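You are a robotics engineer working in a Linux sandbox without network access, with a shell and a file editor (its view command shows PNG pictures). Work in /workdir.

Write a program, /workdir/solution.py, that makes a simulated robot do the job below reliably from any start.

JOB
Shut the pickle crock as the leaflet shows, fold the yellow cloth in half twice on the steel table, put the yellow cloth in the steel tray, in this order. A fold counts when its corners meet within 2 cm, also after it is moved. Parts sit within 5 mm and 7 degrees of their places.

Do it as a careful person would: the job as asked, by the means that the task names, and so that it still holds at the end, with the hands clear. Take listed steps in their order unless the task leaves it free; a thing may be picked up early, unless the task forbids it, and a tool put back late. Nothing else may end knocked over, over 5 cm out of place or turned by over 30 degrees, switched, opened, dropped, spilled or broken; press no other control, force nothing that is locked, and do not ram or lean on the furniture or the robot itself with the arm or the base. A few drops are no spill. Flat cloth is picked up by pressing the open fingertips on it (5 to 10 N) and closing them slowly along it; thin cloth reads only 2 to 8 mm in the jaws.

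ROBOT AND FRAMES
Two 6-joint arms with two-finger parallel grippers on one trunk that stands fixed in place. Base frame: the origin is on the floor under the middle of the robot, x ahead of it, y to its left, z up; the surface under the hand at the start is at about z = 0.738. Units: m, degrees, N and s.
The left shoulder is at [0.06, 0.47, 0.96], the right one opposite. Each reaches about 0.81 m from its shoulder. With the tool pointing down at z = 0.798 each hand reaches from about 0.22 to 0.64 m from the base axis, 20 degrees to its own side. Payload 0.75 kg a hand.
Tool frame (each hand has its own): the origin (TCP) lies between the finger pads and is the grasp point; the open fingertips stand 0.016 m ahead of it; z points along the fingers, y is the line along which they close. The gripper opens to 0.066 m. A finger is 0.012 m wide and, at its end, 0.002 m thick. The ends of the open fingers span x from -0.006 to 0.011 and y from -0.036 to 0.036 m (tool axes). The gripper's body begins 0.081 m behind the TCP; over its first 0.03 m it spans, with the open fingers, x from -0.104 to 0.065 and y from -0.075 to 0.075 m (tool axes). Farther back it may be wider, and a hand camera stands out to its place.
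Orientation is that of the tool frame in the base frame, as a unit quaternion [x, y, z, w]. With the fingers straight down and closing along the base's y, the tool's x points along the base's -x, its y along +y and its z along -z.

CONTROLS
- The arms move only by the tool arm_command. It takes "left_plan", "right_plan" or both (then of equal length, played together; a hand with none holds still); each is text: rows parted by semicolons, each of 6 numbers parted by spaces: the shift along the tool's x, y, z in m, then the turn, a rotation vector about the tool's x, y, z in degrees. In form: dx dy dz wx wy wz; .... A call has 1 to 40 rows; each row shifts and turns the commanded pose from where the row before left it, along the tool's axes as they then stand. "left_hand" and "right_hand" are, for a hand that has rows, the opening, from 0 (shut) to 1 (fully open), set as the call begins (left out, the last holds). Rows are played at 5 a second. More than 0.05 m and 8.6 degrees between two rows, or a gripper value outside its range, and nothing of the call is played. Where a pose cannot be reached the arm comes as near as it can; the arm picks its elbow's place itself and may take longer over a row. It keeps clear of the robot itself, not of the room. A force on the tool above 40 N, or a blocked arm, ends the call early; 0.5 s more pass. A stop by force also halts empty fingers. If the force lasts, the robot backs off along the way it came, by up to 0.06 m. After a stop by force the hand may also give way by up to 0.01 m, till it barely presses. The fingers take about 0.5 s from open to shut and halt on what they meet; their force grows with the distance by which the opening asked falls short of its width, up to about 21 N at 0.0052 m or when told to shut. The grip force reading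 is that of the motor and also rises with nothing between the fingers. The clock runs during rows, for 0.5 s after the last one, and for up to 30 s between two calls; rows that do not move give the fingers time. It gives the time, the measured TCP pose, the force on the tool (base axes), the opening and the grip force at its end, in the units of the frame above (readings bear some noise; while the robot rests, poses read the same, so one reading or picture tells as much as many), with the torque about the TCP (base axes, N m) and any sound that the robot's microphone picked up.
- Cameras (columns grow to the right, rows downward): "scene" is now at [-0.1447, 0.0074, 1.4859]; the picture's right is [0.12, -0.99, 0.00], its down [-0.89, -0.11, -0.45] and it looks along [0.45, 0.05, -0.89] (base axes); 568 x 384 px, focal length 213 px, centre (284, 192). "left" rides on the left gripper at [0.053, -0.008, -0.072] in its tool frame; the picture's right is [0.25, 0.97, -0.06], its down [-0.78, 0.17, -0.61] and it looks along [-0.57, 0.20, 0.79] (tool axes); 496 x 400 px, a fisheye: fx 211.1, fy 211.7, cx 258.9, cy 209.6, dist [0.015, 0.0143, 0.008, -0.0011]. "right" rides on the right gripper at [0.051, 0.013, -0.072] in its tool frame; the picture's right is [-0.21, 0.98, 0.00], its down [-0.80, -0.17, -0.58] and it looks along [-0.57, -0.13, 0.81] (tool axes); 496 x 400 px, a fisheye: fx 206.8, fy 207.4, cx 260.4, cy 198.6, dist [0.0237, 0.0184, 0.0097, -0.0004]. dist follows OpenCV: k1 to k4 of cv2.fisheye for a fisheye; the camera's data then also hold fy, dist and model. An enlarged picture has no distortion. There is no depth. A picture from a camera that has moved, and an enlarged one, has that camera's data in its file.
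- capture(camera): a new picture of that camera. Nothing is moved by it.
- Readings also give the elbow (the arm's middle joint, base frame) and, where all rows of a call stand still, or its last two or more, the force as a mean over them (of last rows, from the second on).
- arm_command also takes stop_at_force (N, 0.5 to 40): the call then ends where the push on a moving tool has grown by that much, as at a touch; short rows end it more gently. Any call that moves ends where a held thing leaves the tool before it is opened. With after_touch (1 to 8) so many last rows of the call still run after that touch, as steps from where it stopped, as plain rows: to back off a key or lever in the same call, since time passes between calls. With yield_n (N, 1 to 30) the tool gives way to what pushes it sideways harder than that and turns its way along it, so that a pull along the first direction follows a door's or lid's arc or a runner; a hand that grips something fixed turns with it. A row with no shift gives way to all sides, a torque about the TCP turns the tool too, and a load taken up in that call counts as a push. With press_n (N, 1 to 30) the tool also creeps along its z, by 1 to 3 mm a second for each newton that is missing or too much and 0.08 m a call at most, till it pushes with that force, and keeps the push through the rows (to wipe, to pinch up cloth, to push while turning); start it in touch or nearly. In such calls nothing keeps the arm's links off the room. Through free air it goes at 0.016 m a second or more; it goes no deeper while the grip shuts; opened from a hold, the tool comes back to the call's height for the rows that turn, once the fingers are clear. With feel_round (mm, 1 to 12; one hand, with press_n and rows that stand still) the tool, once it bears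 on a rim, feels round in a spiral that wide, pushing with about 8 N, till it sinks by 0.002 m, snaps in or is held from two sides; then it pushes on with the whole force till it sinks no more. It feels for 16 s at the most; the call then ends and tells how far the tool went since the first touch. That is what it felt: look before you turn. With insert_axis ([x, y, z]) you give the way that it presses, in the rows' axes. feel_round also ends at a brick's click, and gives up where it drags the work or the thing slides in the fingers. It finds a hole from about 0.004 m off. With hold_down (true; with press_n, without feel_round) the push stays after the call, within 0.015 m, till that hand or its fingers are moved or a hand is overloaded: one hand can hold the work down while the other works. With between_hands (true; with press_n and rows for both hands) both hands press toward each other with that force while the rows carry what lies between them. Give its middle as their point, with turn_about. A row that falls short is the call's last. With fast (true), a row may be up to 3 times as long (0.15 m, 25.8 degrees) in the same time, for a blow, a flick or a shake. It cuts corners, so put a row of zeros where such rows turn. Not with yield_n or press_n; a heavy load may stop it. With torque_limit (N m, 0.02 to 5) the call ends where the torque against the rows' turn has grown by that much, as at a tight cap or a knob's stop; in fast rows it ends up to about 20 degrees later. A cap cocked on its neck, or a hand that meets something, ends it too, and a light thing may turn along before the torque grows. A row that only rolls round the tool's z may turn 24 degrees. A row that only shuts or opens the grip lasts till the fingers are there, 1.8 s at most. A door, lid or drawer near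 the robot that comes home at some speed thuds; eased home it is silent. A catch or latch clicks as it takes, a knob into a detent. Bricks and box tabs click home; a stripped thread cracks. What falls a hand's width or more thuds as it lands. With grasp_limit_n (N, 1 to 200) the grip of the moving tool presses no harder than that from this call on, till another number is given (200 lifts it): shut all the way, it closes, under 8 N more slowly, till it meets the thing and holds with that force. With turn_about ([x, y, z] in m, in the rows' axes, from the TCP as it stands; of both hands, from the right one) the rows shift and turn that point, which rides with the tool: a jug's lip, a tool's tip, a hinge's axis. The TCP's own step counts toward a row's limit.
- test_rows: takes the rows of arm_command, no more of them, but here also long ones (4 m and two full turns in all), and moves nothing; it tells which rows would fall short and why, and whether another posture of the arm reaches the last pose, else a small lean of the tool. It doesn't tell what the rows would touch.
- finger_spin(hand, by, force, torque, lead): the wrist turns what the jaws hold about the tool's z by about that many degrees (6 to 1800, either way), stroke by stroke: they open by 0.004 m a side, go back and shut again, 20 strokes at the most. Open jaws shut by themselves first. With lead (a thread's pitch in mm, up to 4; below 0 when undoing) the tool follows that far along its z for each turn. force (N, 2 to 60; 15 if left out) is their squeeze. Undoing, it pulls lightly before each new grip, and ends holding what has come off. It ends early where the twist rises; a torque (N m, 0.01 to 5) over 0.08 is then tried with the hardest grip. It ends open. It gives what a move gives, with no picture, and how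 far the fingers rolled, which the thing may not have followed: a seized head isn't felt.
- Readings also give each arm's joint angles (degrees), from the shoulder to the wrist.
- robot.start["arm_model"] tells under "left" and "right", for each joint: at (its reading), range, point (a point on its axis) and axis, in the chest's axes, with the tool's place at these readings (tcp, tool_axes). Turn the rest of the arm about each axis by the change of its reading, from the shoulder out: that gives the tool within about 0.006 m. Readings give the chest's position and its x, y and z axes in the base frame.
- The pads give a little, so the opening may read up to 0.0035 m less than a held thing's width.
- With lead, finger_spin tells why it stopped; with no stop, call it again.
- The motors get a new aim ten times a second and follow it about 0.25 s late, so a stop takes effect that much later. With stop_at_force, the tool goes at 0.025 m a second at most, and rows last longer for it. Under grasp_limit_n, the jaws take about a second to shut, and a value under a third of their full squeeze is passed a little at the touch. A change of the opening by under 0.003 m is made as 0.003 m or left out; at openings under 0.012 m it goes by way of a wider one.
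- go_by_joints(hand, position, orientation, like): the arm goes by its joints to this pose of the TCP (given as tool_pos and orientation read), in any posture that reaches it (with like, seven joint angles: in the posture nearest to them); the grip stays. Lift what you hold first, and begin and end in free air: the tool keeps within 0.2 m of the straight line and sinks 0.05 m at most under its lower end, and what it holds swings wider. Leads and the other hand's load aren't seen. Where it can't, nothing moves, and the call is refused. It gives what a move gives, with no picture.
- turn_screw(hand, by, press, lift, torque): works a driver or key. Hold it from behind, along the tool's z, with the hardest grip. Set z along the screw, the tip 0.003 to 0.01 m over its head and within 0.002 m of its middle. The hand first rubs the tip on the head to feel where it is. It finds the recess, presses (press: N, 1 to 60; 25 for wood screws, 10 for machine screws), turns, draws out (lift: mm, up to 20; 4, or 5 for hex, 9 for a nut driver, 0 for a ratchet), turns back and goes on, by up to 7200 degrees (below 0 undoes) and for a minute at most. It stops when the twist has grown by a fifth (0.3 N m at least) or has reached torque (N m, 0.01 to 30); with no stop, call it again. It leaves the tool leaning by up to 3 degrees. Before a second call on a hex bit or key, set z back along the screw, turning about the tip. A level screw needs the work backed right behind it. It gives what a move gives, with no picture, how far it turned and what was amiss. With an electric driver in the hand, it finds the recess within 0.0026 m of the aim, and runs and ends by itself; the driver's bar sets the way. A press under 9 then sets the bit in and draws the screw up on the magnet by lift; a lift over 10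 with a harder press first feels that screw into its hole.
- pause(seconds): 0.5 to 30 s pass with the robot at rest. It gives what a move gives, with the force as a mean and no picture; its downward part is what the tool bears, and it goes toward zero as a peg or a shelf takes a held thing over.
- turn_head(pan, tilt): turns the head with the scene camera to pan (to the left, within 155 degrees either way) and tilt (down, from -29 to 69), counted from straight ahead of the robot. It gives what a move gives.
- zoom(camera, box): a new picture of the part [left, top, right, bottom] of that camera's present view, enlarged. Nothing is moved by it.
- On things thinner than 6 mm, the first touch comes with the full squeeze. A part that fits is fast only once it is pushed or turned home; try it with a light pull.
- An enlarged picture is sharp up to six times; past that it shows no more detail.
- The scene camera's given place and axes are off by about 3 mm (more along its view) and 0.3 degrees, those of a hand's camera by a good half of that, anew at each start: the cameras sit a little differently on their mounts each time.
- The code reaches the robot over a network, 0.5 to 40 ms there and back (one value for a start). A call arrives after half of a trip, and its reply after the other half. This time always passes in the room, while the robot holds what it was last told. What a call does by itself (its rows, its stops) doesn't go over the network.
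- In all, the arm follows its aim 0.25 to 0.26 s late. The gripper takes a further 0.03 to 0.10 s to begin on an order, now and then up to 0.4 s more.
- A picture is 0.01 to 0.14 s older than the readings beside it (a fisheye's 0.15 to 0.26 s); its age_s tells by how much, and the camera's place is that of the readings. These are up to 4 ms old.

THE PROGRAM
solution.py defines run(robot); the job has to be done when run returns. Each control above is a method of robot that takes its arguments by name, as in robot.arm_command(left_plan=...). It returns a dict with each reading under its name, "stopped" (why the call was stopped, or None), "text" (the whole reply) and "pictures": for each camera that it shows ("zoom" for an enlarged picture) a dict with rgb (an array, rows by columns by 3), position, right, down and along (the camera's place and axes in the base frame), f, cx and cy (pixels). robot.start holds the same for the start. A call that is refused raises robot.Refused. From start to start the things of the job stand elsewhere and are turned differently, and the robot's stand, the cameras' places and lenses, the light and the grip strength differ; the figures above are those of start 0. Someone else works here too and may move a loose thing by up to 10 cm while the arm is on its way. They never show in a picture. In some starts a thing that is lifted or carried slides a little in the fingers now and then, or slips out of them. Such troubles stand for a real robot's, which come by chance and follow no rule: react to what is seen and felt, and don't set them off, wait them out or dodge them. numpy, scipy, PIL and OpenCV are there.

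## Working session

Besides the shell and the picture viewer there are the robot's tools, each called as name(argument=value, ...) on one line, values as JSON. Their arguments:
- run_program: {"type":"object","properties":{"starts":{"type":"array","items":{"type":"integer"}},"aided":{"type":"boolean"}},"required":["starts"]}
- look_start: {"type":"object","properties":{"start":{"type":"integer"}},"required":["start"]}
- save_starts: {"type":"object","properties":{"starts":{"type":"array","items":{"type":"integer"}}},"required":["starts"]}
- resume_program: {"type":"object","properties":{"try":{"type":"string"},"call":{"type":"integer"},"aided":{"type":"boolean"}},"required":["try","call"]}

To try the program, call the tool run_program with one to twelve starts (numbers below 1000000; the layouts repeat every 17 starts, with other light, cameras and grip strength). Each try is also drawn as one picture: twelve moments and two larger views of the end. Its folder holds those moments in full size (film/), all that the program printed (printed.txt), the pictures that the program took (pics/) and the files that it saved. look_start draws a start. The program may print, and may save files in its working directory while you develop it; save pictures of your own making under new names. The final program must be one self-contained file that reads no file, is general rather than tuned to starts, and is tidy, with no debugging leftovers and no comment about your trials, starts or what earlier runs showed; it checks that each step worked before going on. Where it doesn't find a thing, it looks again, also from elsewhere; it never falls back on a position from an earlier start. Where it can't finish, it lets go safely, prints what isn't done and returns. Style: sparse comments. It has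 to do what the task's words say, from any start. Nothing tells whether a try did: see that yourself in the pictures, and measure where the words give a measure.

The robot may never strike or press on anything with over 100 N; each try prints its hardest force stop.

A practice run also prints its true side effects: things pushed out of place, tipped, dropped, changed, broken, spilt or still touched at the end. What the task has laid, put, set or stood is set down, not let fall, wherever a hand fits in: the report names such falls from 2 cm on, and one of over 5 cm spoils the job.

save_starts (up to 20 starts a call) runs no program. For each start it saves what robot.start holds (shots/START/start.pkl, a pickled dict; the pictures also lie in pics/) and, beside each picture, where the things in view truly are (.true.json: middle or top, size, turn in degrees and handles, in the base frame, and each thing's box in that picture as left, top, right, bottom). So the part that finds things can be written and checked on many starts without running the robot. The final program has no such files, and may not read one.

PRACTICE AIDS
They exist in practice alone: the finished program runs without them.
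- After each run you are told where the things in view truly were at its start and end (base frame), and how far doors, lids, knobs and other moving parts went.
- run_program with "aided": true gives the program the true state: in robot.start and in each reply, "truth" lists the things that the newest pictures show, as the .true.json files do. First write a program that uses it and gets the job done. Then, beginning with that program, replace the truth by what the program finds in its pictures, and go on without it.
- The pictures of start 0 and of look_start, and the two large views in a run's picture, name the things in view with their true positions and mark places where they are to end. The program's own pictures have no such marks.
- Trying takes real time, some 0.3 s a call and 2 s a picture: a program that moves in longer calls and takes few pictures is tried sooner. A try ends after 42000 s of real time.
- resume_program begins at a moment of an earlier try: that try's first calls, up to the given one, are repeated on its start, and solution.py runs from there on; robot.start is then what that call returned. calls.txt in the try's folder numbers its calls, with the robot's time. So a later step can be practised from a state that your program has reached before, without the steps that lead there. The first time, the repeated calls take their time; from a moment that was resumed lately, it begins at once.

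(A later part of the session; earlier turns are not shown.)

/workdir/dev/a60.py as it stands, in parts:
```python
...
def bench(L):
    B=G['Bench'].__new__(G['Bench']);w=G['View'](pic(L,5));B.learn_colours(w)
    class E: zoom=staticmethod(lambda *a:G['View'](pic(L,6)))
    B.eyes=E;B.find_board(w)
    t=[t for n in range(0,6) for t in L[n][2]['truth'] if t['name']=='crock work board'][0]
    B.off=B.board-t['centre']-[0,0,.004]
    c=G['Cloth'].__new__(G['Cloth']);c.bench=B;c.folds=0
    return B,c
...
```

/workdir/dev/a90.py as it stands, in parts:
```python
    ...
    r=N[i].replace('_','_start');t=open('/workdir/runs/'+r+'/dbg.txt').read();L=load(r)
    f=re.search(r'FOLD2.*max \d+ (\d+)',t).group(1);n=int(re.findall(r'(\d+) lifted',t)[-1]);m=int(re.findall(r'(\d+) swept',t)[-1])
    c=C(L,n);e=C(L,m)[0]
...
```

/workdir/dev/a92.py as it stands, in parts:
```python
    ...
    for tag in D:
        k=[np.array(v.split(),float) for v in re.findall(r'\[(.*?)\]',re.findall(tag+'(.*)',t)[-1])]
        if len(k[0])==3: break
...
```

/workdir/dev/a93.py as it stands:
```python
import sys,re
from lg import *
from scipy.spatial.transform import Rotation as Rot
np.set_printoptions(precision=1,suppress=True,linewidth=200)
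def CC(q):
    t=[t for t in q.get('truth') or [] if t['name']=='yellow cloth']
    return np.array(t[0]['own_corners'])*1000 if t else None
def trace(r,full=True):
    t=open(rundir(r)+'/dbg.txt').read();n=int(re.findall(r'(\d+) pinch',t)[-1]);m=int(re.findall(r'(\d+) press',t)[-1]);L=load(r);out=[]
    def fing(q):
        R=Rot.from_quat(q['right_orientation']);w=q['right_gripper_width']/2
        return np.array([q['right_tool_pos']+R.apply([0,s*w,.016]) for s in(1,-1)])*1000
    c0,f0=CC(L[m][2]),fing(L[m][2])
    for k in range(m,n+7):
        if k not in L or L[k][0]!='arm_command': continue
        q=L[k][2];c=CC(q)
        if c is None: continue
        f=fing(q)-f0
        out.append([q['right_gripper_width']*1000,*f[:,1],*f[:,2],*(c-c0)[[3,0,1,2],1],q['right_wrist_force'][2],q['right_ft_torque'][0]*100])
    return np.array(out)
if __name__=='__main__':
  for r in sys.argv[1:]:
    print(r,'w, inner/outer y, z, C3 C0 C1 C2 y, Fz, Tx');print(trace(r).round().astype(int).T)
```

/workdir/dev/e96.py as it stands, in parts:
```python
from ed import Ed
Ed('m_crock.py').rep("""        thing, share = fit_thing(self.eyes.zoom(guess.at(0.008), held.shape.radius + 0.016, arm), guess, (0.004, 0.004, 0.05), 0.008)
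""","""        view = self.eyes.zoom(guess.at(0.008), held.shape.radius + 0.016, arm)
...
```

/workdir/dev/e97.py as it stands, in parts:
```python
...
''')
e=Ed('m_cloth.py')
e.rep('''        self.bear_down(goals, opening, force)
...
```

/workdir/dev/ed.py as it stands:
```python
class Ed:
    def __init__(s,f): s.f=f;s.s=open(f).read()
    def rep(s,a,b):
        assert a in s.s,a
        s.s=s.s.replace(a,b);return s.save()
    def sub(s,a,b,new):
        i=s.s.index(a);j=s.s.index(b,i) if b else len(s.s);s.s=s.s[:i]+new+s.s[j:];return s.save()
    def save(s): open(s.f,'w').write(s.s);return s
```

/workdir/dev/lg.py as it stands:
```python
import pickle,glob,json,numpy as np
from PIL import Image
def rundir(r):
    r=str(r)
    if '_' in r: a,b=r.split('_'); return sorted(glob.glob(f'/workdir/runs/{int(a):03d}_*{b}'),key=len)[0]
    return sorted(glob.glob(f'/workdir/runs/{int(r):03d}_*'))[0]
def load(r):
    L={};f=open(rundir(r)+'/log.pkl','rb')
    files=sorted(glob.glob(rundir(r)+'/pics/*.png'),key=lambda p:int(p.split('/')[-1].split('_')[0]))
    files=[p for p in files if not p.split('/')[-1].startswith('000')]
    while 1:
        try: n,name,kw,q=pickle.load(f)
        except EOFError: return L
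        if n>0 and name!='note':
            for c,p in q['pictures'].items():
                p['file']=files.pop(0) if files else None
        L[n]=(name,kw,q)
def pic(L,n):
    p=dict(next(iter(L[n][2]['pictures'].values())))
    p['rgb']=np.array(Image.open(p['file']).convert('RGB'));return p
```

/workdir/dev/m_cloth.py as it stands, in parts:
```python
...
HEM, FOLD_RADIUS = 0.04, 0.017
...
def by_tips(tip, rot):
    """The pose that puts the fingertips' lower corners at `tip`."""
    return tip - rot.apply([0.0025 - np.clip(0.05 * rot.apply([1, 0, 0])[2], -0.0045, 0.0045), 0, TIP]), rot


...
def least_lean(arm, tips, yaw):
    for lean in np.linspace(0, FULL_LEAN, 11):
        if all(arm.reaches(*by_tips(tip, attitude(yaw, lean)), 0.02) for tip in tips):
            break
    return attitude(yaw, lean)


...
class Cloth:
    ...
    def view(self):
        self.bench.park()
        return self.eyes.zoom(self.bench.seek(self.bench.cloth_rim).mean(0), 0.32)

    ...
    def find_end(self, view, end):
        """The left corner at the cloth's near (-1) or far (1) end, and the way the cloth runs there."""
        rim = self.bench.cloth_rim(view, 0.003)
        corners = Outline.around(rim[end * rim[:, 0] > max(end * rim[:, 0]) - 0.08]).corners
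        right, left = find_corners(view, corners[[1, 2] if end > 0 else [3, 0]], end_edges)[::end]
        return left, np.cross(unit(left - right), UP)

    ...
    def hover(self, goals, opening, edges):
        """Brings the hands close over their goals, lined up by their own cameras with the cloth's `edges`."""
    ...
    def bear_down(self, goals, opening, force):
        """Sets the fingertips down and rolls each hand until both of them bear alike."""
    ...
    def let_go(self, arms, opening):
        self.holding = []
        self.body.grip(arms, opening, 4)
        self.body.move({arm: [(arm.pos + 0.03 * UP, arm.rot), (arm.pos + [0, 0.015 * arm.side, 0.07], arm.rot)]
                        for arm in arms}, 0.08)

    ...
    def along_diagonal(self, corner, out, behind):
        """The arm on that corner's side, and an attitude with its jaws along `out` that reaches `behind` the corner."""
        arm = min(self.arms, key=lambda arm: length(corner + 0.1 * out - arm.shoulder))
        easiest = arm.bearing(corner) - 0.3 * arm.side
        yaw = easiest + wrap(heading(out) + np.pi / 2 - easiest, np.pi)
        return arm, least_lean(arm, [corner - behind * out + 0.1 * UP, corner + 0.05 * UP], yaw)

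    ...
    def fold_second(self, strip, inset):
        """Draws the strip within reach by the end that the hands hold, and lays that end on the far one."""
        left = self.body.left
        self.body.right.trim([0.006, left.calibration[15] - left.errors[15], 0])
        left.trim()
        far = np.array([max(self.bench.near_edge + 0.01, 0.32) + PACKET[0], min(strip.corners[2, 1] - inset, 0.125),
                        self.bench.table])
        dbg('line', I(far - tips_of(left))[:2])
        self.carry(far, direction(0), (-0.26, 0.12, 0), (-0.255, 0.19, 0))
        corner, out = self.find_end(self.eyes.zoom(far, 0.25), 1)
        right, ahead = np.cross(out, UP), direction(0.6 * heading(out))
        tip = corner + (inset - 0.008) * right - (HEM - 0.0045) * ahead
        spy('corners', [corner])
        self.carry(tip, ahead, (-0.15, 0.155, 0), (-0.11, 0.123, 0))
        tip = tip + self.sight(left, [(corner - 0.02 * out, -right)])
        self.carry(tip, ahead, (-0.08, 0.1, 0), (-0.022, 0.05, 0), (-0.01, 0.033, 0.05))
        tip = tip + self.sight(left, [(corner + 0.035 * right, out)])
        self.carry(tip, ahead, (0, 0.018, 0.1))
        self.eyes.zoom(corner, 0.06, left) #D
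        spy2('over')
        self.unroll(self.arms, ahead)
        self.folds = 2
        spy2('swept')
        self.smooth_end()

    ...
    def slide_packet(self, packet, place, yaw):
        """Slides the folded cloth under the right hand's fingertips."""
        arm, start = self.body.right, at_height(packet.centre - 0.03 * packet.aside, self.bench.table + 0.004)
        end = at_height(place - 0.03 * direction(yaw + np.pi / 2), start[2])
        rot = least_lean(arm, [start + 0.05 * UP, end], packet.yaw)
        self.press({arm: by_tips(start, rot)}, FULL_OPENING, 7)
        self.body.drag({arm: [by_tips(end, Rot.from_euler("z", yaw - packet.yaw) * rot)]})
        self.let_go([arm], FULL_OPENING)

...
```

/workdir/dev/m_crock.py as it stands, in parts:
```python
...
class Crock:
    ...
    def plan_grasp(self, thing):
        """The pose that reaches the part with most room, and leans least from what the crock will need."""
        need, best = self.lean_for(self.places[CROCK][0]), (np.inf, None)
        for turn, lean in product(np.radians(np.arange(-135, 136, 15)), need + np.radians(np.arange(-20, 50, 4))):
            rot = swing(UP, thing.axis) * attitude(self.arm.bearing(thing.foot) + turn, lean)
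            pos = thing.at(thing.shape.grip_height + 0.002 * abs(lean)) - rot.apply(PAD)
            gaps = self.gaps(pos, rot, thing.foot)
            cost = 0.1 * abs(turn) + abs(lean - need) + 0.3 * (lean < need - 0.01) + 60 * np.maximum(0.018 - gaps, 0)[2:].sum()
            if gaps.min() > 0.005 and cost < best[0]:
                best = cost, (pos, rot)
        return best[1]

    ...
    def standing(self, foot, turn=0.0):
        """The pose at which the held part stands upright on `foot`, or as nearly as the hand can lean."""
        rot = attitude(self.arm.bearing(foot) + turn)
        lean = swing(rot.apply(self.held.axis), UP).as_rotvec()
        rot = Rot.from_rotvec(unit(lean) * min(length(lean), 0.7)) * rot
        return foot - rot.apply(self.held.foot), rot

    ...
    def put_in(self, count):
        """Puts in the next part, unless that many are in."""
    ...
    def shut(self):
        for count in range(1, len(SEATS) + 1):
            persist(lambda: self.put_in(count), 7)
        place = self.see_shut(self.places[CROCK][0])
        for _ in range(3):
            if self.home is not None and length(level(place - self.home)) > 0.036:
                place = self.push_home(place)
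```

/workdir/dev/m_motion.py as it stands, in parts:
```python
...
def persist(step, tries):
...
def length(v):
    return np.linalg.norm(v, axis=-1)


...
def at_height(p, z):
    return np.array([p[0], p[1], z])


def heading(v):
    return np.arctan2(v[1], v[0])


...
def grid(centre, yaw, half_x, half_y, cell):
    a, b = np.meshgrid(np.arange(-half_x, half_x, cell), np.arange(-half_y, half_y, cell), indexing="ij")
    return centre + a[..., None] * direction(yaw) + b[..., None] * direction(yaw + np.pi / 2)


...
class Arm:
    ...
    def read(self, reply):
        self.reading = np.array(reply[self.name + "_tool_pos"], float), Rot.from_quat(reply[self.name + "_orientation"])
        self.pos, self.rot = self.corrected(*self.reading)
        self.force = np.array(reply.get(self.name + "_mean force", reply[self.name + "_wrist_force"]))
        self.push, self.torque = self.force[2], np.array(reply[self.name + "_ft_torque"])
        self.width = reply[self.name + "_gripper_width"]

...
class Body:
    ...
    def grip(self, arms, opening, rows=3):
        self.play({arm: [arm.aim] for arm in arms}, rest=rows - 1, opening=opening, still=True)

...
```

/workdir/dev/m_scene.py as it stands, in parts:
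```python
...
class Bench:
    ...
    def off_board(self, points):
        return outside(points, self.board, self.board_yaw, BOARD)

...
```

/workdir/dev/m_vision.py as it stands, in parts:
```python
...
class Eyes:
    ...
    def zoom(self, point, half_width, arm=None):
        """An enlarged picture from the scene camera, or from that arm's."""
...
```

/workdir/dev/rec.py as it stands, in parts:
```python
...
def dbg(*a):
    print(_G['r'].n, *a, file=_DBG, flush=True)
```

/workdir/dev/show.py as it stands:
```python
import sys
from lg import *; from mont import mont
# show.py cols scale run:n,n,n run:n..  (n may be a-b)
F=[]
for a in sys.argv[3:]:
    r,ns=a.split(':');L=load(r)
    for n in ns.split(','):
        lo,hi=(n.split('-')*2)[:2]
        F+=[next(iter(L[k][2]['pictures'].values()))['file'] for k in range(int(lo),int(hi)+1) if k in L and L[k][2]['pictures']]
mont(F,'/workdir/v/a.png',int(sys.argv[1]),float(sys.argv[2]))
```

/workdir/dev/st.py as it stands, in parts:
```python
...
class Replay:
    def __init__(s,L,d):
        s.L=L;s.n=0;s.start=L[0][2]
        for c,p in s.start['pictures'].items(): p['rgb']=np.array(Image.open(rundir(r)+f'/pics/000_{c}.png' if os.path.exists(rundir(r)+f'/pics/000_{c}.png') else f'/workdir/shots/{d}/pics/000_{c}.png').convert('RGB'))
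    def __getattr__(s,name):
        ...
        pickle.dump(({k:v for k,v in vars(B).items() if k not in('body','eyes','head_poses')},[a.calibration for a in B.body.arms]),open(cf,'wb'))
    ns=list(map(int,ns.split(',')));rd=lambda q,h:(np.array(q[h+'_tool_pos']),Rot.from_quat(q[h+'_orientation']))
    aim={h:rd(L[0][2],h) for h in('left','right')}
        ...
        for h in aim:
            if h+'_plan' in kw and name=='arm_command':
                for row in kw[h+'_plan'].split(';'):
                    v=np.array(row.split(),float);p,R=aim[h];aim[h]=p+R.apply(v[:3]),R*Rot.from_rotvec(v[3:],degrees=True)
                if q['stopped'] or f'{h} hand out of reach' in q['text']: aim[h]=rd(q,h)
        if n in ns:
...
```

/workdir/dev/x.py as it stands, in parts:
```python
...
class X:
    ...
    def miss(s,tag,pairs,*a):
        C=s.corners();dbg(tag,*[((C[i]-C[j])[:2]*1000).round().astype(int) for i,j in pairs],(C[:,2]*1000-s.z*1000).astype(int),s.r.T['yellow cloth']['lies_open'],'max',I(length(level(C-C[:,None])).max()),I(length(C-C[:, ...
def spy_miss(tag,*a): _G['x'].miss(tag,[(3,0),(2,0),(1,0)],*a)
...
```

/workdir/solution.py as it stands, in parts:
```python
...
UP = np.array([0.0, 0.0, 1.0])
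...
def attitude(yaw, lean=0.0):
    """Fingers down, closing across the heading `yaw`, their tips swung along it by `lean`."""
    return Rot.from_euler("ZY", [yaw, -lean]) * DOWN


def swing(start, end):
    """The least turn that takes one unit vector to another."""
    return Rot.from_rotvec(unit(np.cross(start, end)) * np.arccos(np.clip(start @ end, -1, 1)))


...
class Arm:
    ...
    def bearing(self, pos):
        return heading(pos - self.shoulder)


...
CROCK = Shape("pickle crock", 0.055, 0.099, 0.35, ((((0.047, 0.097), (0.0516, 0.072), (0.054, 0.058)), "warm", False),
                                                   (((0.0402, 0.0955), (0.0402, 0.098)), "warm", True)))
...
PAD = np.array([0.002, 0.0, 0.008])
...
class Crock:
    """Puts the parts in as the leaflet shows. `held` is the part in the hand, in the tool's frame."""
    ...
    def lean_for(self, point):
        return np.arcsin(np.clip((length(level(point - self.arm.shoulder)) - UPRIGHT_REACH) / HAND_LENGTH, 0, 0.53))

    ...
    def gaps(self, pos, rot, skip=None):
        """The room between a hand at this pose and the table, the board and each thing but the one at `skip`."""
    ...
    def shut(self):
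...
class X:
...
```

resume_program(try="112_start123", call=395, aided=true)

```text
start 123: the program ran to its end; ended at 678 s after 52 calls; force stops 0; side effects: none; picture: runs/116_start123/film.png
truly, at the start (base frame, m): wooden disc middle [0.449, 0.383, 0.765], turned -85.0 degrees; stone ring middle [0.465, 0.249, 0.753], turned 122.0 degrees; stone ring middle [0.652, 0.248, 0.751], turned 105.0 degrees; crock lid middle [0.379, 0.274, 0.765], turned -85.0 degrees; yellow cloth middle [0.555, -0.011, 0.737], its own corners [[0.394, 0.175, 0.737], [0.422, -0.221, 0.741], [0.719, -0.196, 0.737], [0.687, 0.2, 0.737]], 100% lying open; steel table top [0.664, 0.012, 0.736], turned -85.0 degrees; cloth tray top [0.581, -0.352, 0.74], turned -100.0 degrees; pickle crock middle [0.576, 0.382, 0.794], turned -85.0 degrees; crock work board middle [0.478, 0.33, 0.74], turned -85.0 degrees; steel tray middle [0.581, -0.352, 0.747], turned -100.0 degrees
truly, at the end (base frame, m): crock lid middle [0.577, 0.382, 0.857], turned -59.0 degrees; yellow cloth middle [0.636, -0.293, 0.751], its own corners [[0.69, -0.259, 0.748], [0.709, -0.262, 0.751], [0.711, -0.234, 0.768], [0.683, -0.261, 0.749]], 18% lying open; steel table top [0.664, 0.012, 0.736], turned -85.0 degrees; cloth tray top [0.593, -0.346, 0.74], turned -98.0 degrees; pickle crock middle [0.577, 0.382, 0.794], turned -85.0 degrees; crock work board middle [0.478, 0.33, 0.74], turned -85.0 degrees
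```

```bash
cd /workdir/dev; for r in 113 114 115; do cat ../runs/${r}_*/dbg.txt | cut -c1-150; done
```

```text
6 look [ 466 -286] [198 150] 2.6 [ 5 16  2  2]
6 TRAY [1 0] [  6 -24] [13  2] [ 7 12 14  5] 0.25 max 27 27
21 sw [ 0 -1] [ 2 -3] [14  1] [ 7 10 46  5] 0.23 max 14 41 0
35 sw [ 1 -2] [ 3 -2] [14 -2] [ 6  9 61  5] 0.21 max 14 56 35
48 sw [ 0 -1] [ 6 -7] [13 -1] [ 6  9 67  5] 0.19 max 13 63 69
51 END [ 0 -1] [ 6 -7] [13 -1] [ 6  9 67  5] 0.19 max 13 63
6 look [ 442 -321] [191 153] 8.6 [8 4 6 5]
6 TRAY [ 1 -2] [ -1 -18] [ 0 -2] [ 7 17 23  5] 0.25 max 18 24
19 sw [0 0] [-4 -7] [2 0] [ 7 10 31  5] 0.25 max 9 27 0
32 sw [-1 -2] [-9 -4] [1 0] [ 5  8 43  6] 0.25 max 11 39 37
48 sw [-1 -3] [-11  -2] [1 0] [ 6  8 42  6] 0.25 max 12 38 75
51 END [-1 -3] [-11  -2] [1 0] [ 6  8 42  6] 0.25 max 12 38cat: '../runs/113_*/dbg.txt': No such file or directory
```

```bash
cd /workdir/dev && cat ../runs/116_*/dbg.txt | cut -c1-150; ls -ld --time-style=full-iso ../runs/11[2-6]_start{112,117,123} 2>/dev/null | awk '{print $7,$9}'; ls -l --time-style=full-iso states.py ../runs/114_start112/{solution.py,film.png} ../runs/112_start112/{solution.py,film.png} | awk '{print $7,$9}'; python show.py 3 .8 114_start112:51 115_start117:51 116_start123:52
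```

```text
6 look [ 576 -354] [194 157] -10.7 [ 5  1 21  7]
6 TRAY [ 4 12] [ 13 -20] [18 -7] [ 7  5 13  5] 0.25 max 33 34
23 sw [-3  0] [17 -4] [18 -3] [ 7  5 18  5] 0.24 max 21 24 0
37 sw [-9 -1] [17 19] [15 -9] [ 6  7 23  5] 0.22 max 33 37 41
49 sw [-7 -2] [21 25] [19 -3] [12 15 32 13] 0.18 max 39 43 82
52 END [-7 -2] [21 25] [19 -3] [12 15 32 13] 0.18 max 39 43
07:49:12.212812184 ../runs/112_start112
07:52:36.304820792 ../runs/112_start117
07:52:34.300820708 ../runs/112_start123
08:26:14.264905906 ../runs/114_start112
08:50:43.640967882 ../runs/115_start117
09:12:55.325024050 ../runs/116_start123
00:00:00.000000000 ../runs/112_start112/film.png
07:32:21.886294268 ../runs/112_start112/solution.py
00:00:00.000000000 ../runs/114_start112/film.png
08:06:52.579870082 ../runs/114_start112/solution.py
08:06:32.887953088 states.py
```

View /workdir/v/a.png

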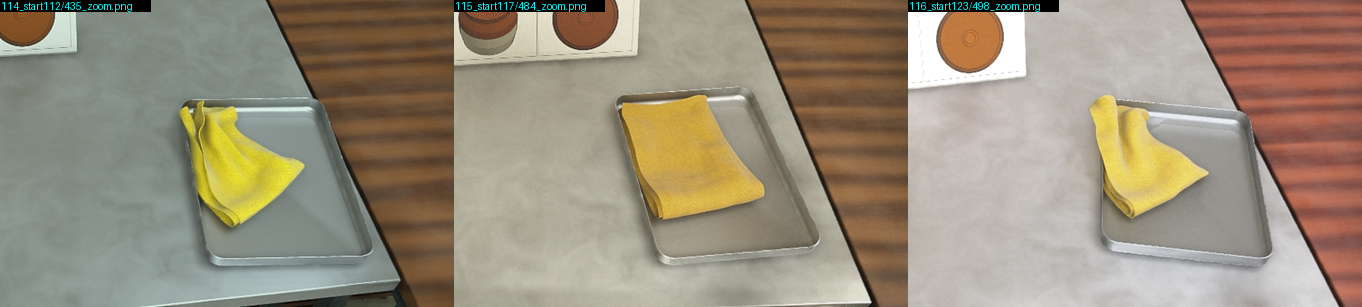

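```bash
cd /workdir/dev
sed -n '/CROCK/,$p' ../runs/112_start112/dbg.txt | cut -c1-110 | head -36
```

```text
143 CROCK 0
146 look [447  69] [300 398] 6.2 [3 1 1 4]
147 state [277 249   1] [293  33   2] [ 334 -362    1] [  38 -394    5] 0
157 press 7 z-1 r0 z-2 r0
167 pinch [2.3 2. ] [8 6]
169 hang [247 264  44] [ 7  2 43] [  16 -395   46] [   8 -395   47] 0
176 look [405  69] [155 393] -0.6 [9 3 3 8]
177 state [335 267   2] [6 1 1] [   3 -397    1] [  -4 -398    7] 1
194 look [490  30] [398 148] -1.4 [5 0 3 5]
195 state [686  97   2] [ 2 -5  1] [-393    2    1] [-393   10    7] 1
195 end -8 -15
196 corners [1 8]
200 trim [2 4] [-6  0]
213 press 8 z3 r1 z-1 r-1
224 pinch [3.1 6.1] [10 16]
226 lifted sp 107 [-3 10  0] [-13  14   4] [3.1 4.3]
227 line [183  -1]
230 corners [4 6]
232 seen [ 0 -5] 1
234 seen [-5  0] 1
237 over -3 T [-35 -21  20] [ 1 -5  1] [-36  -9  20] [-45  -3  24]
245 swept -1 T [ -8 -14  50] [ 1 -5  1] [-21  -2  12] [ 5  3 20]
263 iron [ 0 -5] [-7 -6] [10  3] [ 2 14 11  1] 0.26 max 19 19 2
280 look [433  19] [197 150] -5.3 [2 6 2 3]
281 state [521  84   2] [ 0 -5  1] [ 0 -4 11] [13  3  9] 2
281 FOLD2 [ 0 -5] [ 0 -4] [13  3] [ 2  9 11  1] 0.26 max 15 17
286 out 273 0.52
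286 look [433  19] [197 150] -5.4 [2 6 2 3]
294 press 5 z-3 r1
302 out 203 0.52
302 look [433 -45] [198 149] 1.9 [2 4 3 5]
302 slid [ 1 -5] [ 1 -5] [12  4] [ 2  9 11  1] 0.26 max 14 16 [-9 14] 1
305 trim [ 0 -1]
314 press 8 z-4 r-2
326 STOP stopped in row 1 (right hand): the held thing left the tool; the commanded pose is now the measured o
329 pinch [4.3] [9]
```

```bash
cd /workdir/dev && cat > a94.py <<'EOF'
import sys,re,os
from lg import *
from a93 import CC
# corner offsets by stage; pairs expressed as (toward own end, toward open edge)
def stages(r):
    f=f'/tmp/stg_{r}.pkl'
    if os.path.exists(f): return pickle.load(open(f,'rb'))
    t=open(rundir(r)+'/dbg.txt').read();L=load(r);S={}
    def at(n):
        while CC(L[n][2]) is None: n-=1
        return CC(L[n][2])
    st=re.findall(r'(\d+) state .* 1\n',t)
    if st: S['f1'],S['turn']=at(int(st[0])),at(int(st[-1]))
    for tag in('lifted','swept','iron','FOLD2','slid','grasp','TRAY'):
        m=re.findall(r'(\d+) '+tag,t)
        if m: S[tag]=at(int(m[-1]))
    pickle.dump(S,open(f,'wb'));return S
def pairs(tag,C):
    a,b=C[3]-C[0],C[2]-C[1]
    if tag=='f1': return np.r_[a[1],-a[0],-b[1],-b[0]]
    if tag in('turn','lifted'): return np.r_[a[:2],-b[0],b[1]]
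    return np.r_[a[:2],b[:2]]
if __name__=='__main__':
    R=[d.split('/')[-1] for r in sys.argv[1:] for d in sorted(glob.glob(f'/workdir/runs/{r}_start*'))]
    R=[r for r in R if int(r.split('start')[1])%17 not in(1,2)]
    S=[s for s in map(stages,R) if len(s)==9];print(len(S))
    for tag in S[0]:
        A=np.array([np.r_[pairs(tag,s[tag]),(s[tag][1]-s[tag][0])[:2]] for s in S]);print(f'{tag:7}',np.median(A,0),np.diff(np.percentile(A,[10,90],axis=0),axis=0)[0]/2.56)
    Y=np.array([[pairs(tag,s[tag])[3] for tag in s] for s in S]);print(np.corrcoef(Y.T).round(1)[[0,1,5,8]])
EOF
python a94.py 088 089 094 096 106 112
```

```text
58
f1      [   2.   -6.   -1.   -3.   -6. -396.] [2.  3.2 1.2 2.  4.1 1. ]
turn    [   2.    -5.    -0.5   -3.  -388.     9.5] [ 1.7  2.5  1.6  2.7 22.9 10.3]
lifted  [   2.    -5.    -4.    -2.  -347.     1.5] [ 1.7  2.7  3.9  5.4 22.5 10. ]
swept   [  2.   -4.  -13.   -5.5  -1.    1. ] [1.2 2.3 7.  4.6 6.5 4. ]
iron    [ 2.  -4.  -8.5 -4.   6.   2. ] [1.2 2.3 4.8 4.6 6.4 3.5]
FOLD2   [ 2.  -4.  -8.  -4.   6.   2.5] [1.2 2.3 4.5 4.9 6.4 3.5]
slid    [ 2. -4. -8. -4.  7.  2.] [1.3 2.1 4.6 4.4 6.6 3.5]
grasp   [  1.   -4.  -11.5  -4.    5.5   2. ] [1.6 2.1 4.5 5.6 6.2 3.6]
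TRAY    [ 1.  -1.  -7.5 -7.   6.   0. ] [1.6 3.9 4.5 5.9 6.4 2.9]
[[1.  0.8 0.5 0.6 0.6 0.7 0.6 0.6 0.5]
 [0.8 1.  0.5 0.6 0.7 0.7 0.6 0.5 0.5]
 [0.7 0.7 0.6 0.9 1.  1.  0.9 0.8 0.7]
 [0.5 0.5 0.3 0.5 0.6 0.7 0.7 0.9 1. ]]
```

```bash
cd /workdir/dev && cat > a95.py <<'EOF'
from a94 import *
from scipy.spatial.transform import Rotation as Rot
def feats(r):
    f=f'/tmp/ft_{r}.pkl'
    if os.path.exists(f): return pickle.load(open(f,'rb'))
    t=re.sub(r'\[ +','[',open(rundir(r)+'/dbg.txt').read());t=t[t.index('CROCK'):] if 'CROCK' in t else t;S=stages(r);L=load(r);F={}
    V=lambda s:[np.array(v.split(),float) for v in re.findall(r'\[(.*?)\]',s)]
    n,o=re.findall(r'(\d+) over(.*)',t)[-1];n=int(n);o=V(o);m=int(re.findall(r'(\d+) swept',t)[-1]);l=V(re.findall(r'lifted(.*)',t)[-1])
    F.update(Tx=o[0][0],Ty=o[0][1],Tz=o[0][2],o1x=o[3][0]-o[0][0],o1z=o[3][2]-o[0][2],o2x=o[2][0]-o[0][0],o2z=o[2][2]-o[0][2],o1y=o[3][1]-o[0][1],o2y=o[2][1]-o[0][1],l2x=l[0][0],l2z=l[0][2],l1x=l[1][0],l1z=l[1][2],wl=l[2][0],wr=l[2][1])
    ks=[k for k in range(n-3,m) if L[k][0]=='arm_command']
    def tip(k,h='left'):
        q=L[k][2];return (q[h+'_tool_pos']+Rot.from_quat(q[h+'_orientation']).apply([0,0,.016]))*1000
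    P=np.array([tip(k)-tip(ks[0]) for k in ks]);F.update(trav=P[-3,0],rise=P[-3,2],rise2=P[2,2],side=P[-3,1])
    C=[CC(L[k][2]) for k in ks];F['c0mv']=C[-1][0,0]-C[0][0,0];F['c0y']=C[-1][0,1]-C[0][0,1];F['X']=C[0][0,0];F['Y']=C[0][0,1]
    for tag in('swept','FOLD2','TRAY'):
        for i in(1,2):
            for j,a in enumerate('xyz'): F[f'{tag[0]}{i}{a}']=(S[tag][i]-S[tag][0])[j]
    F['_C']=np.array(C);F['_P']=P
    pickle.dump(F,open(f,'wb'));return F
R=[d.split('/')[-1] for r in sys.argv[1:] for d in sorted(glob.glob(f'/workdir/runs/{r}_start*'))]
R=[r for r in R if int(r.split('start')[1])%17 not in(1,2) and len(stages(r))==9]
D=[feats(r) for r in R];R=[r for r,d in zip(R,D) if d['wl']<5.7];D=[d for d in D if d['wl']<5.7]
T={k:np.array([d[k] for d in D]) for k in D[0] if k[0]!='_'}
def step(y,K,n=4):
    y=T[y] if isinstance(y,str) else y;ch=[];out=f'{y.mean():.1f}+-{y.std():.1f}:'
    for _ in range(n):
        def fit(ks):
            A=np.c_[np.transpose([T[k] for k in ks]),np.ones(len(y))];c=np.linalg.lstsq(A,y,rcond=None)[0];return (y-A@c).std(),c
        k=min((k for k in K if k not in ch),key=lambda k:fit(ch+[k])[0]);ch.append(k);out+=f' {k}->{fit(ch)[0]:.1f}'
    print(out,fit(ch)[1].round(2).tolist())
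if __name__=='__main__':
    K=[k for k in T if k[0] not in 'sFT' or k in('Tx','Ty','Tz','side')];print(len(D),*[f'{k} {T[k].mean():.0f}+-{T[k].std():.1f};' for k in K])
    for y in 'F1x F2x F1y F2y F2z T2z'.split(): print(y,end=' ');step(y,K)
EOF
python a95.py 088 089 094 096 106 112
```

```text
56 Tx -39+-4.6; Ty -20+-4.7; Tz 19+-1.7; o1x -9+-4.9; o1z 6+-9.2; o2x -4+-3.5; o2z 0+-6.1; o1y 17+-5.3; o2y 15+-5.1; l2x -2+-3.0; l2z 1+-6.0; l1x -6+-4.8; l1z 7+-9.1; wl 4+-0.7; wr 5+-2.1; trav 31+-2.5; rise 3+-1.7; rise2 -7+-2.2; side 2+-1.6; c0mv -3+-2.8; c0y -1+-1.7; X 514+-11.9; Y 93+-33.8;
F1x 6.9+-7.7: trav->6.8 o2y->6.5 Tx->6.3 o1x->5.9 [-0.47, -0.37, 0.55, 0.5, 52.62]
F2x -1.9+-7.1: trav->5.9 o2x->5.3 Tx->4.9 wl->4.8 [-0.77, 0.99, 0.49, 1.88, 37.9]
F1y 3.3+-4.0: o1x->3.9 o2x->3.7 Ty->3.5 o1y->3.4 [-0.41, 0.41, 0.33, 0.19, 4.65]
F2y -1.0+-7.1: Ty->6.2 o2y->4.6 rise2->4.4 l1z->4.2 [0.73, 0.72, 0.71, 0.13, 7.09]
F2z 8.5+-3.5: wr->3.3 l2z->3.2 l1z->3.1 c0y->3.0 [0.6, -0.21, 0.13, -0.46, 4.35]
T2z 8.9+-3.4: wr->3.2 Tx->3.1 l2z->3.0 Ty->2.9 [0.49, -0.15, -0.13, 0.15, 3.58]
```

```bash
cd /workdir/dev && cat > a96.py <<'EOF'
from a95 import *
o=np.argsort(T['F1x'])
for g in np.array_split(o,5):
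    C=np.array([D[i]['_C'][-8:] for i in g]);P=np.array([D[i]['_P'][-8:] for i in g])
    print(*[f'{k} {T[k][g].mean():.0f}' for k in 'F1x F2x s1x Tx Tz trav X Y l1x l1z wl c0mv'.split()],' '.join(R[i][1:3]+'_'+R[i].split('start')[1] for i in g))
    I=lambda v:v.mean(0).round().astype(int)
    print('   C1',I(C[:,:,1,0]-C[:,:1,0,0]),I(C[:,:,1,2]-C[:,:1,0,2]),'C2',I(C[:,:,2,0]-C[:,:1,0,0]),'C0',I(C[:,:,0,0]-C[:,:1,0,0]),'P',I(P[:,:,0]),I(P[:,:,2]))
for r in sorted({r[:3] for r in R}):
    k=[i for i in range(len(R)) if R[i][:3]==r];print(r,len(k),*[f'{a} {T[a][k].mean():.1f}+-{T[a][k].std():.1f}' for a in('F1x','F2x','Tx','trav','F1y','F2y','T1y','T2y')])
EOF
python a96.py 088 089 094 096 106 112
```

```text
F1x -2 F2x -9 s1x -8 Tx -41 Tz 19 trav 32 X 509 Y 101 l1x -7 l1z 4 wl 4 c0mv -1 06_23 89_10 96_23 89_14 96_28 89_5 06_22 06_29 89_3 89_8 12_125 12_117
   C1 [-53 -41 -22 -10 -10 -10 -10 -10] [20 17 23 17 17 17 17 17] C2 [-47 -41 -30 -25 -25 -24 -24 -25] C0 [ 0  3 -1 -1 -1 -1 -1 -1] P [ 0 13 14 21 26 32 32 30] [ 0 -7 -5  1  2  4  3 38]
F1x 4 F2x -6 s1x -3 Tx -40 Tz 19 trav 31 X 519 Y 93 l1x -6 l1z 9 wl 3 c0mv -3 89_6 06_34 89_4 96_16 12_113 88_76 89_9 96_15 89_12 06_38 06_32
   C1 [-49 -40 -22  -7  -6  -6  -6  -6] [23 18 25 16 16 16 16 16] C2 [-44 -34 -33 -24 -22 -22 -22 -22] C0 [ 0  2 -2 -3 -3 -3 -3 -3] P [ 0 12 13 20 25 31 31 29] [ 0 -9 -6  0  2  3  3 37]
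F1x 6 F2x -3 s1x 1 Tx -40 Tz 19 trav 32 X 513 Y 90 l1x -6 l1z 9 wl 3 c0mv -4 12_102 06_31 88_43 06_37 12_115 96_20 96_21 88_67 88_74 06_30 89_11
   C1 [-50 -39 -22  -6  -3  -3  -3  -3] [24 20 29 18 15 14 14 14] C2 [-45 -34 -32 -24 -22 -21 -21 -20] C0 [ 0  2 -2 -4 -4 -4 -4 -4] P [ 0 13 14 20 26 32 31 30] [ 0 -9 -7  0  2  3  3 37]
F1x 9 F2x 3 s1x 5 Tx -38 Tz 20 trav 30 X 517 Y 83 l1x -4 l1z 8 wl 4 c0mv -3 12_118 06_26 89_7 88_64 88_54 88_66 96_24 12_114 96_27 12_116 88_51
   C1 [-44 -36 -24   1   2   2   2   2] [23 17 25 13 12 12 12 12] C2 [-40 -35 -36 -24 -21 -19 -19 -15] C0 [ 0  2 -2 -3 -3 -3 -3 -3] P [ 0 11 11 18 24 30 29 28] [  0 -10  -8  -1   1   2   2  35]
F1x 18 F2x 6 s1x 4 Tx -36 Tz 20 trav 28 X 511 Y 100 l1x -6 l1z 8 wl 3 c0mv -2 96_17 12_112 96_25 88_55 06_33 88_73 88_75 12_123 96_26 96_22 06_21
   C1 [-42 -38 -31  -5  -2   0   1   2] [24 22 29 16 15 14 14 14] C2 [-37 -32 -31 -23 -19 -15 -14  -9] C0 [ 0  2 -1 -2 -2 -2 -2 -2] P [ 0  8  9 17 22 28 28 26] [  0 -11  -8  -2   0   1   1  35]
088 11 F1x 9.5+-3.3 F2x -0.8+-5.7 Tx -38.6+-5.7 trav 29.8+-2.5 F1y 2.3+-5.1 F2y -1.8+-9.5 T1y -0.8+-4.7 T2y -9.5+-11.2
089 11 F1x 1.8+-4.2 F2x -7.3+-4.3 Tx -42.2+-3.8 trav 31.3+-2.7 F1y 4.6+-3.5 F2y 3.9+-5.7 T1y -0.5+-2.0 T2y -5.5+-7.2
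096 12 F1x 8.8+-8.8 F2x 0.8+-6.4 Tx -39.2+-3.5 trav 30.9+-1.9 F1y 4.2+-3.2 F2y -1.1+-3.5 T1y 0.2+-4.9 T2y -5.3+-5.2
106 12 F1x 6.7+-10.6 F2x -1.8+-7.4 Tx -39.4+-4.0 trav 30.7+-2.3 F1y 3.3+-4.9 F2y -1.8+-7.6 T1y 0.4+-6.1 T2y -3.7+-8.5
112 10 F1x 7.8+-5.6 F2x -0.5+-8.4 Tx -35.5+-2.8 trav 30.1+-2.7 F1y 1.9+-1.7 F2y -4.5+-4.9 T1y -0.8+-3.1 T2y -11.1+-7.3
```

```bash
cd /workdir/dev && cat > a97.py <<'EOF'
from a95 import *
def aims(L,N):
    rd=lambda q,h:(np.array(q[h+'_tool_pos']),Rot.from_quat(q[h+'_orientation']));aim={h:rd(L[0][2],h) for h in('left','right')};out={}
    for n in range(1,N+1):
        name,kw,q=L[n]
        for h in aim:
            if h+'_plan' in kw and name=='arm_command':
                for row in kw[h+'_plan'].split(';'):
                    v=np.array(row.split(),float);p,Q=aim[h];aim[h]=p+Q.apply(v[:3]),Q*Rot.from_rotvec(v[3:],degrees=True)
                if q['stopped'] or f'{h} hand out of reach' in q['text']: aim[h]=rd(q,h)
        if name=='arm_command': out[n]={h:[1000*(p+Q.apply([0,0,.016])) for p,Q in(aim[h],rd(q,h))] for h in aim}
    return out
def lags(r):
    f=f'/tmp/lg_{r}.pkl'
    if os.path.exists(f): return pickle.load(open(f,'rb'))
    t=re.sub(r'\[ +','[',open(rundir(r)+'/dbg.txt').read());n=int(re.findall(r'(\d+) over',t)[-1]);A=aims(load(r),n+7);ks=sorted(A)[-10:]
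    out=np.array([[A[k][h][1]-A[k][h][0] for h in('left','right')] for k in ks]),[np.array(v.split(),float) for v in re.findall(r'seen \[(.*?)\]',t)[-2:]]
    pickle.dump(out,open(f,'wb'));return out
G=np.array([lags(r)[0] for r in R])
for k,nm in enumerate('abcde'):
    for j,a in enumerate('xyz'): T[f'L{nm}{a}']=G[:,k,0,j];T[f'R{nm}{a}']=G[:,k,1,j]
if __name__=='__main__':
    print(G[:,:,0].mean(0).T,G[:,:,0].std(0).T,sep='\n')
    K=[k for k in T if k[0] in 'LR' and k[1] in'ab']+['X','Y','wl','wr']
    for y in 'Lcx Tx F1x F2x Ty F1y F2y'.split(): print(y,end=' ');step(y,K,3)
    K+=[k for k in T if k[0] in 'LR' and k[1] in'cde']
    for y in 'Tx F1x F2x Ty F1y F2y'.split(): print(y,end=' ');step(y,K,3)
EOF
python a97.py 088 089 094 096 106 112
```

```text
[[ -5.2  -4.4  -2.1   0.1  -5.   -4.   -3.9  -4.3  -4.7  -6.3]
 [ -0.1  -1.1  -1.7   2.4   1.8   0.   -0.3  -0.5   0.7   2.2]
 [ -0.2   0.1   2.2  -9.4  -8.2  -2.6  -1.8  -0.7  -8.3 -16.9]]
[[2.  2.2 3.2 1.9 2.1 2.  2.  1.9 1.9 2.1]
 [1.7 1.5 1.4 1.6 1.7 1.6 1.7 1.5 1.5 1.6]
 [1.8 1.9 2.6 2.5 2.5 2.6 2.3 1.9 1.9 2.8]]
Lcx -2.1+-3.2: Lbx->2.5 Ray->2.2 Lay->2.2 [0.66, 0.8, 0.34, -0.06]
Tx -39.1+-4.6: Lax->4.3 X->4.0 Laz->3.9 [1.02, -0.13, 0.6, 34.0]
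F1x 6.9+-7.7: Laz->7.6 wl->7.4 X->7.2 [0.87, -3.0, -0.13, 83.98]
F2x -1.9+-7.1: Laz->6.7 Lbx->6.6 Rbz->6.6 [1.51, 0.54, 0.57, -0.23]
Ty -19.9+-4.7: Lby->4.3 Y->4.2 wr->3.9 [1.05, 0.04, 0.67, -25.93]
F1y 3.3+-4.0: Rby->3.9 Lay->3.8 Rax->3.7 [-0.64, 0.71, -0.58, 2.01]
F2y -1.0+-7.1: Lby->6.6 Rby->6.3 Y->6.1 [1.73, -1.05, 0.04, 0.18]
Tx -39.1+-4.6: Lcx->4.1 X->3.7 Rax->3.5 [0.75, -0.17, 0.89, 55.2]
F1x 6.9+-7.7: Rcz->7.0 Rdz->6.8 Y->6.7 [1.73, -1.33, -0.04, -8.86]
F2x -1.9+-7.1: Lcz->6.3 Lcx->6.0 Ldx->5.7 [0.44, 1.26, -1.29, 0.03]
Ty -19.9+-4.7: Lby->4.3 Rdz->4.2 Ldy->4.0 [1.79, -0.54, -0.74, -21.38]
F1y 3.3+-4.0: Rby->3.9 Lcy->3.7 Ldy->3.4 [-0.52, 1.61, -1.13, 10.15]
F2y -1.0+-7.1: Lby->6.6 Ldy->6.3 Rdy->5.9 [2.88, -1.52, -0.99, 4.49]
```

```bash
cd /workdir/dev && cat > a98.py <<'EOF'
from a94 import *
from a93 import trace
from scipy.spatial.transform import Rotation as Rot
def tf(r):
    f=f'/tmp/tr_{r}.pkl'
    if os.path.exists(f): return pickle.load(open(f,'rb'))
    A=trace(r);S=stages(r);t=re.sub(r'\[ +','[',open(rundir(r)+'/dbg.txt').read());p=re.findall(r'press (\d+) z(-?\d+) r(-?\d+)',t)[-1];lag=np.array(re.findall(r'lag \[(.*?)\]',t)[-1].split(),float)
    d=S['TRAY']-S['slid'];e=A[13]
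    F=dict(w=e[0],inner=e[1],outer=e[2],slip=e[6]-e[1],zi=e[3],zo=e[4],Fz=A[2:13,9].mean(),Tx=A[3:11,10].mean(),z=int(p[1]),roll=int(p[2]),lagz=lag[2],X=S['slid'][0,0],pre21=(S['slid'][2]-S['slid'][1])[1],pre10=(S['slid'][1]-S['slid'][0])[1],pre30=(S['slid'][3]-S['slid'][0])[1],_p21=e[8]-e[7],_d21=(d[2]-d[1])[1],_d10=(d[1]-d[0])[1],_d30=(d[3]-d[0])[1],_d23=(d[2]-d[3])[1])
    pickle.dump(F,open(f,'wb'));return F
R=[d.split('/')[-1] for r in sys.argv[1:] for d in sorted(glob.glob(f'/workdir/runs/{r}_start*'))]
R=[r for r in R if len(stages(r))==9 and 'lag' in open(rundir(r)+'/dbg.txt').read()];D=[tf(r) for r in R];T={k:np.array([d[k] for d in D]) for k in D[0]}
K=[k for k in T if k[0]!='_'];print(len(D),*[f'{k} {T[k].mean():.1f}+-{T[k].std():.1f};' for k in T])
for y in T:
    if y[0]=='_': print(y,*[f'{k}:{c:.2f}' for k in K if abs(c:=np.corrcoef(T[y],T[k])[0,1])>.22])
EOF
python a98.py 088 089 093 094 095 096 106 112
```

```text
74 w 6.4+-2.0; inner -26.8+-2.3; outer 31.8+-2.0; slip 8.3+-5.8; zi -0.3+-0.9; zo 2.5+-0.8; Fz 11.8+-2.0; Tx 22.5+-5.1; z -3.7+-1.6; roll -1.6+-0.5; lagz -3.0+-4.7; X 555.2+-67.3; pre21 -2.3+-6.9; pre10 2.8+-6.2; pre30 -4.3+-5.4; _p21 -1.3+-3.1; _d21 -2.5+-4.7; _d10 -2.6+-3.6; _d30 4.4+-5.5; _d23 -9.4+-8.3;
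_p21 slip:-0.39 lagz:-0.25
_d21 Tx:-0.31
_d10 slip:-0.26 z:0.25 pre10:-0.43
_d30 pre10:-0.26 pre30:-0.35
_d23 inner:0.22 outer:0.29 pre30:0.31
```

```bash
cd /workdir/dev && cat > rp.py <<'EOF'
# offline replay of a logged try: G,robot=replay('112_start118')
from lg import *
import os
class Replay:
    Refused=type('Refused',(Exception,),{})
    def __init__(s,r):
        s.L=load(r);s.n=0;s.start=s.L[0][2]
        for c,p in s.start['pictures'].items(): p['rgb']=np.array(Image.open(rundir(r)+f'/pics/000_{c}.png').convert('RGB'))
    def __getattr__(s,name):
        def call(**kw):
            s.n+=1;assert s.L[s.n][0]==name,(s.n,name);q=s.L[s.n][2]
            for p in q['pictures'].values(): p['rgb']=np.array(Image.open(p['file']).convert('RGB'))
            return q
        return call
def replay(r):
    G={'__name__':'__main__'};src=open(rundir(r)+'/solution.py').read();os.chdir('/tmp');exec(src,G);return G,Replay(r)
EOF
cat > a99.py <<'EOF'
from rp import *
G,r=replay('112_start118');globals().update({k:v for k,v in G.items() if k[0]!='_'})
old=Crock.plan_grasp
def pg(self,thing):
    res=old(self,thing)
    if thing.foot[0]>.7:
        need=self.lean_for(self.places[CROCK][0]);A=[]
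        for turn,lean in product(np.radians(np.arange(-135,136,15)),need+np.radians(np.arange(-20,50,4))):
            rot=swing(UP,thing.axis)*attitude(self.arm.bearing(thing.foot)+turn,lean);pos=thing.at(thing.shape.grip_height+0.002*abs(lean))-rot.apply(PAD);g=self.gaps(pos,rot,thing.foot)
            if len(g)>1: A.append((g[1:].min(),round(turn,2),round(lean,2),I(g)))
        print(r.n,I(thing.foot[2]-self.bench.table),I(self.places[CROCK][0])[:2],res is not None,len(A),*max(A,key=lambda a:a[0])[1:])
    return res
Crock.plan_grasp=pg
x=X(r);Crock(x.B).shut()
EOF
time python a99.py
```

```text
93 -8 [629 375] False 20 0.26 0.57 [  2  21 -40 132]
93 -8 [599 376] False 18 0.26 0.56 [  2  21 -28 134]
93 -8 [579 376] False 18 0.0 0.56 [  2  20  -9 132]
93 -8 [559 377] False 18 0.0 0.56 [  2  20  11 132]
Trying again: the hand cannot get at the stone ring
97 -5 [629 375] False 20 0.26 0.57 [  5  23 -39 133]
97 -5 [599 376] False 19 0.26 0.56 [  5  23 -26 136]
97 -5 [579 376] False 19 0.0 0.56 [  5  21  -7 133]
97 -5 [559 377] False 19 0.0 0.56 [  5  21  12 133]
Trying again: the hand cannot get at the stone ring
101 -5 [629 375] False 20 0.26 0.57 [  5  22 -39 133]
101 -5 [599 376] False 18 0.26 0.56 [  5  23 -26 135]
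101 -5 [579 376] False 18 0.0 0.56 [  5  21  -8 133]
101 -5 [559 377] True 18 0.0 0.56 [  5  21  12 133]
Trying again: the hand cannot get at the stone ring
116 -7 [547 379] False 19 0.0 0.56 [  3  19  21 132]
116 -7 [517 380] False 19 0.26 0.56 [  3  21  46 134]
116 -7 [497 380] False 19 0.26 0.56 [  3  21  53 134]
116 -7 [477 381] False 19 0.26 0.56 [  3  21  63 134]
Trying again: the hand cannot get at the stone ring
120 -4 [547 379] True 18 0.0 0.56 [  6  22  23 133]
real	0m25.064s
user	0m26.510s
sys	0m0.158s
```

```bash
cd /workdir/dev && cat > a100.py <<'EOF'
from rp import *
G,r=replay('112_start102');globals().update({k:v for k,v in G.items() if k[0]!='_'})
def pa(self):
    radius=self.held.shape.radius
    spots=grid(self.bench.board,self.bench.board_yaw,0.155-radius,0.1-radius,0.015).reshape(-1,3)
    print(I(self.held.foot),self.held.axis*100,I(self.bench.board[2]-self.bench.table))
    for turn in(0,-.7,.7,-1.4,1.4):
        A=[self.gaps(*self.standing(f,turn)) for f in spots];B=np.array([g for g in A if len(g)>1])
        print(turn,len(A),len(B),*((I(B.max(0)),(B.min(1)>.007).sum()) if len(B) else ()))
    raise SystemExit
Crock.put_aside=pa
x=X(r);Crock(x.B).shut()
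EOF
python a100.py; cat m_scene.py | sed -n 1,157p | grep -n "def \|class " 
```

```text
[ 8  1 19] [-39.6   0.6 -91.8] 8
0 198 32 [ 15   9  -3 105] 0
-0.7 198 176 [ 15   9 115 132] 22
0.7 198 184 [ 15   9 138 111] 59
-1.4 198 198 [ 15   9 107 149] 31
1.4 198 198 [ 15   9 135 107] 66
13:class Bench:
16:    def __init__(self, robot):
21:    def park(self, arms=None):
29:    def seek(self, find):
39:    def look_anew(self):
43:    def survey(self):
44:        def take_stock(wide):
53:    def learn_colours(self, wide):
57:    def coloured(self, view):
60:    def find_board(self, wide):
71:    def warmth(self, view):
77:    def off_board(self, points):
80:    def fit_tray(self, centre, yaw):
88:    def find_tray(self, wide):
95:    def cloth_mask(self, view):
103:    def cloth_rim(self, view, height=0.002):
107:    def cloth_edge(self, view):
113:    def calibrate(self, edges):
132:        def model(x, view):
136:        def contrast(view, twist):
```

```bash
cd /workdir/dev && python - <<'EOF'
from ed import Ed
e=Ed('m_crock.py')
e.rep("""        need, best = self.lean_for(self.places[CROCK][0]), (np.inf, None)
""","""        need, best = self.lean_for(self.places[CROCK][0]), (np.inf, None)
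        floor = self.bench.board[2] if self.bench.off_board(thing.foot) < -0.004 else self.bench.table
""").rep("gaps = self.gaps(pos, rot, thing.foot)","gaps = self.gaps(pos + max(floor - thing.foot[2], 0) * UP, rot, thing.foot)")
e.rep("persist(lambda: self.put_in(count), 7)","persist(lambda: self.put_in(count), 9)")
e=Ed('m_cloth.py')
e.rep("[start + 0.05 * UP, end]","[start + 0.05 * UP, start - 0.015 * UP, end]")
e.rep("[corner - behind * out + 0.1 * UP, corner + 0.05 * UP]","[corner - behind * out + 0.1 * UP, corner + 0.05 * UP, corner]")
e.rep("(inset - 0.008) * right","(inset - 0.0105) * right")
EOF
cat > t41.py <<'EOF'
def main(x):
    k=Crock(x.B);k.shut();dbg('CROCK',x.r.last['clock'] if 'clock' in x.r.last else 0)
    c=x.c;b=x.b;arm=b.right
    persist(c.fold,12);spy_miss('FOLD2')
    t=x.r.T['cloth tray']['top'];persist(c.put_in_tray,3);T=x.r.T
    spy_miss('TRAY',I(np.subtract(T['yellow cloth']['centre'],T['cloth tray']['top']))[:2],I(length(np.subtract(t,T['cloth tray']['top']))))
    global _DBG
    _DBG=open('dbg2.txt','w')
    corner,ahead=c.find_end(c.view(),1);right=np.cross(ahead,UP);spy_miss('P')
    for back in(.013,.025):
        tip=at_height(corner-back*ahead+.032*right,x.z+.006);g={arm:by_tips(tip,least_lean(arm,[tip-.015*UP,tip+.05*UP],heading(ahead)))}
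        c.hover(g,.03,None);x.B.eyes.zoom(corner+.01*UP,.05,arm)
        c.bear_down(g,.03,9);x.B.eyes.zoom(corner+.01*UP,.05,arm);x.miss('on',[(2,0)]);b.grip([arm],.03,20);c.let_go([arm],.03);spy_miss('P')
    c.view()
EOF
./mk t41.py
```

```text
(no output)
```

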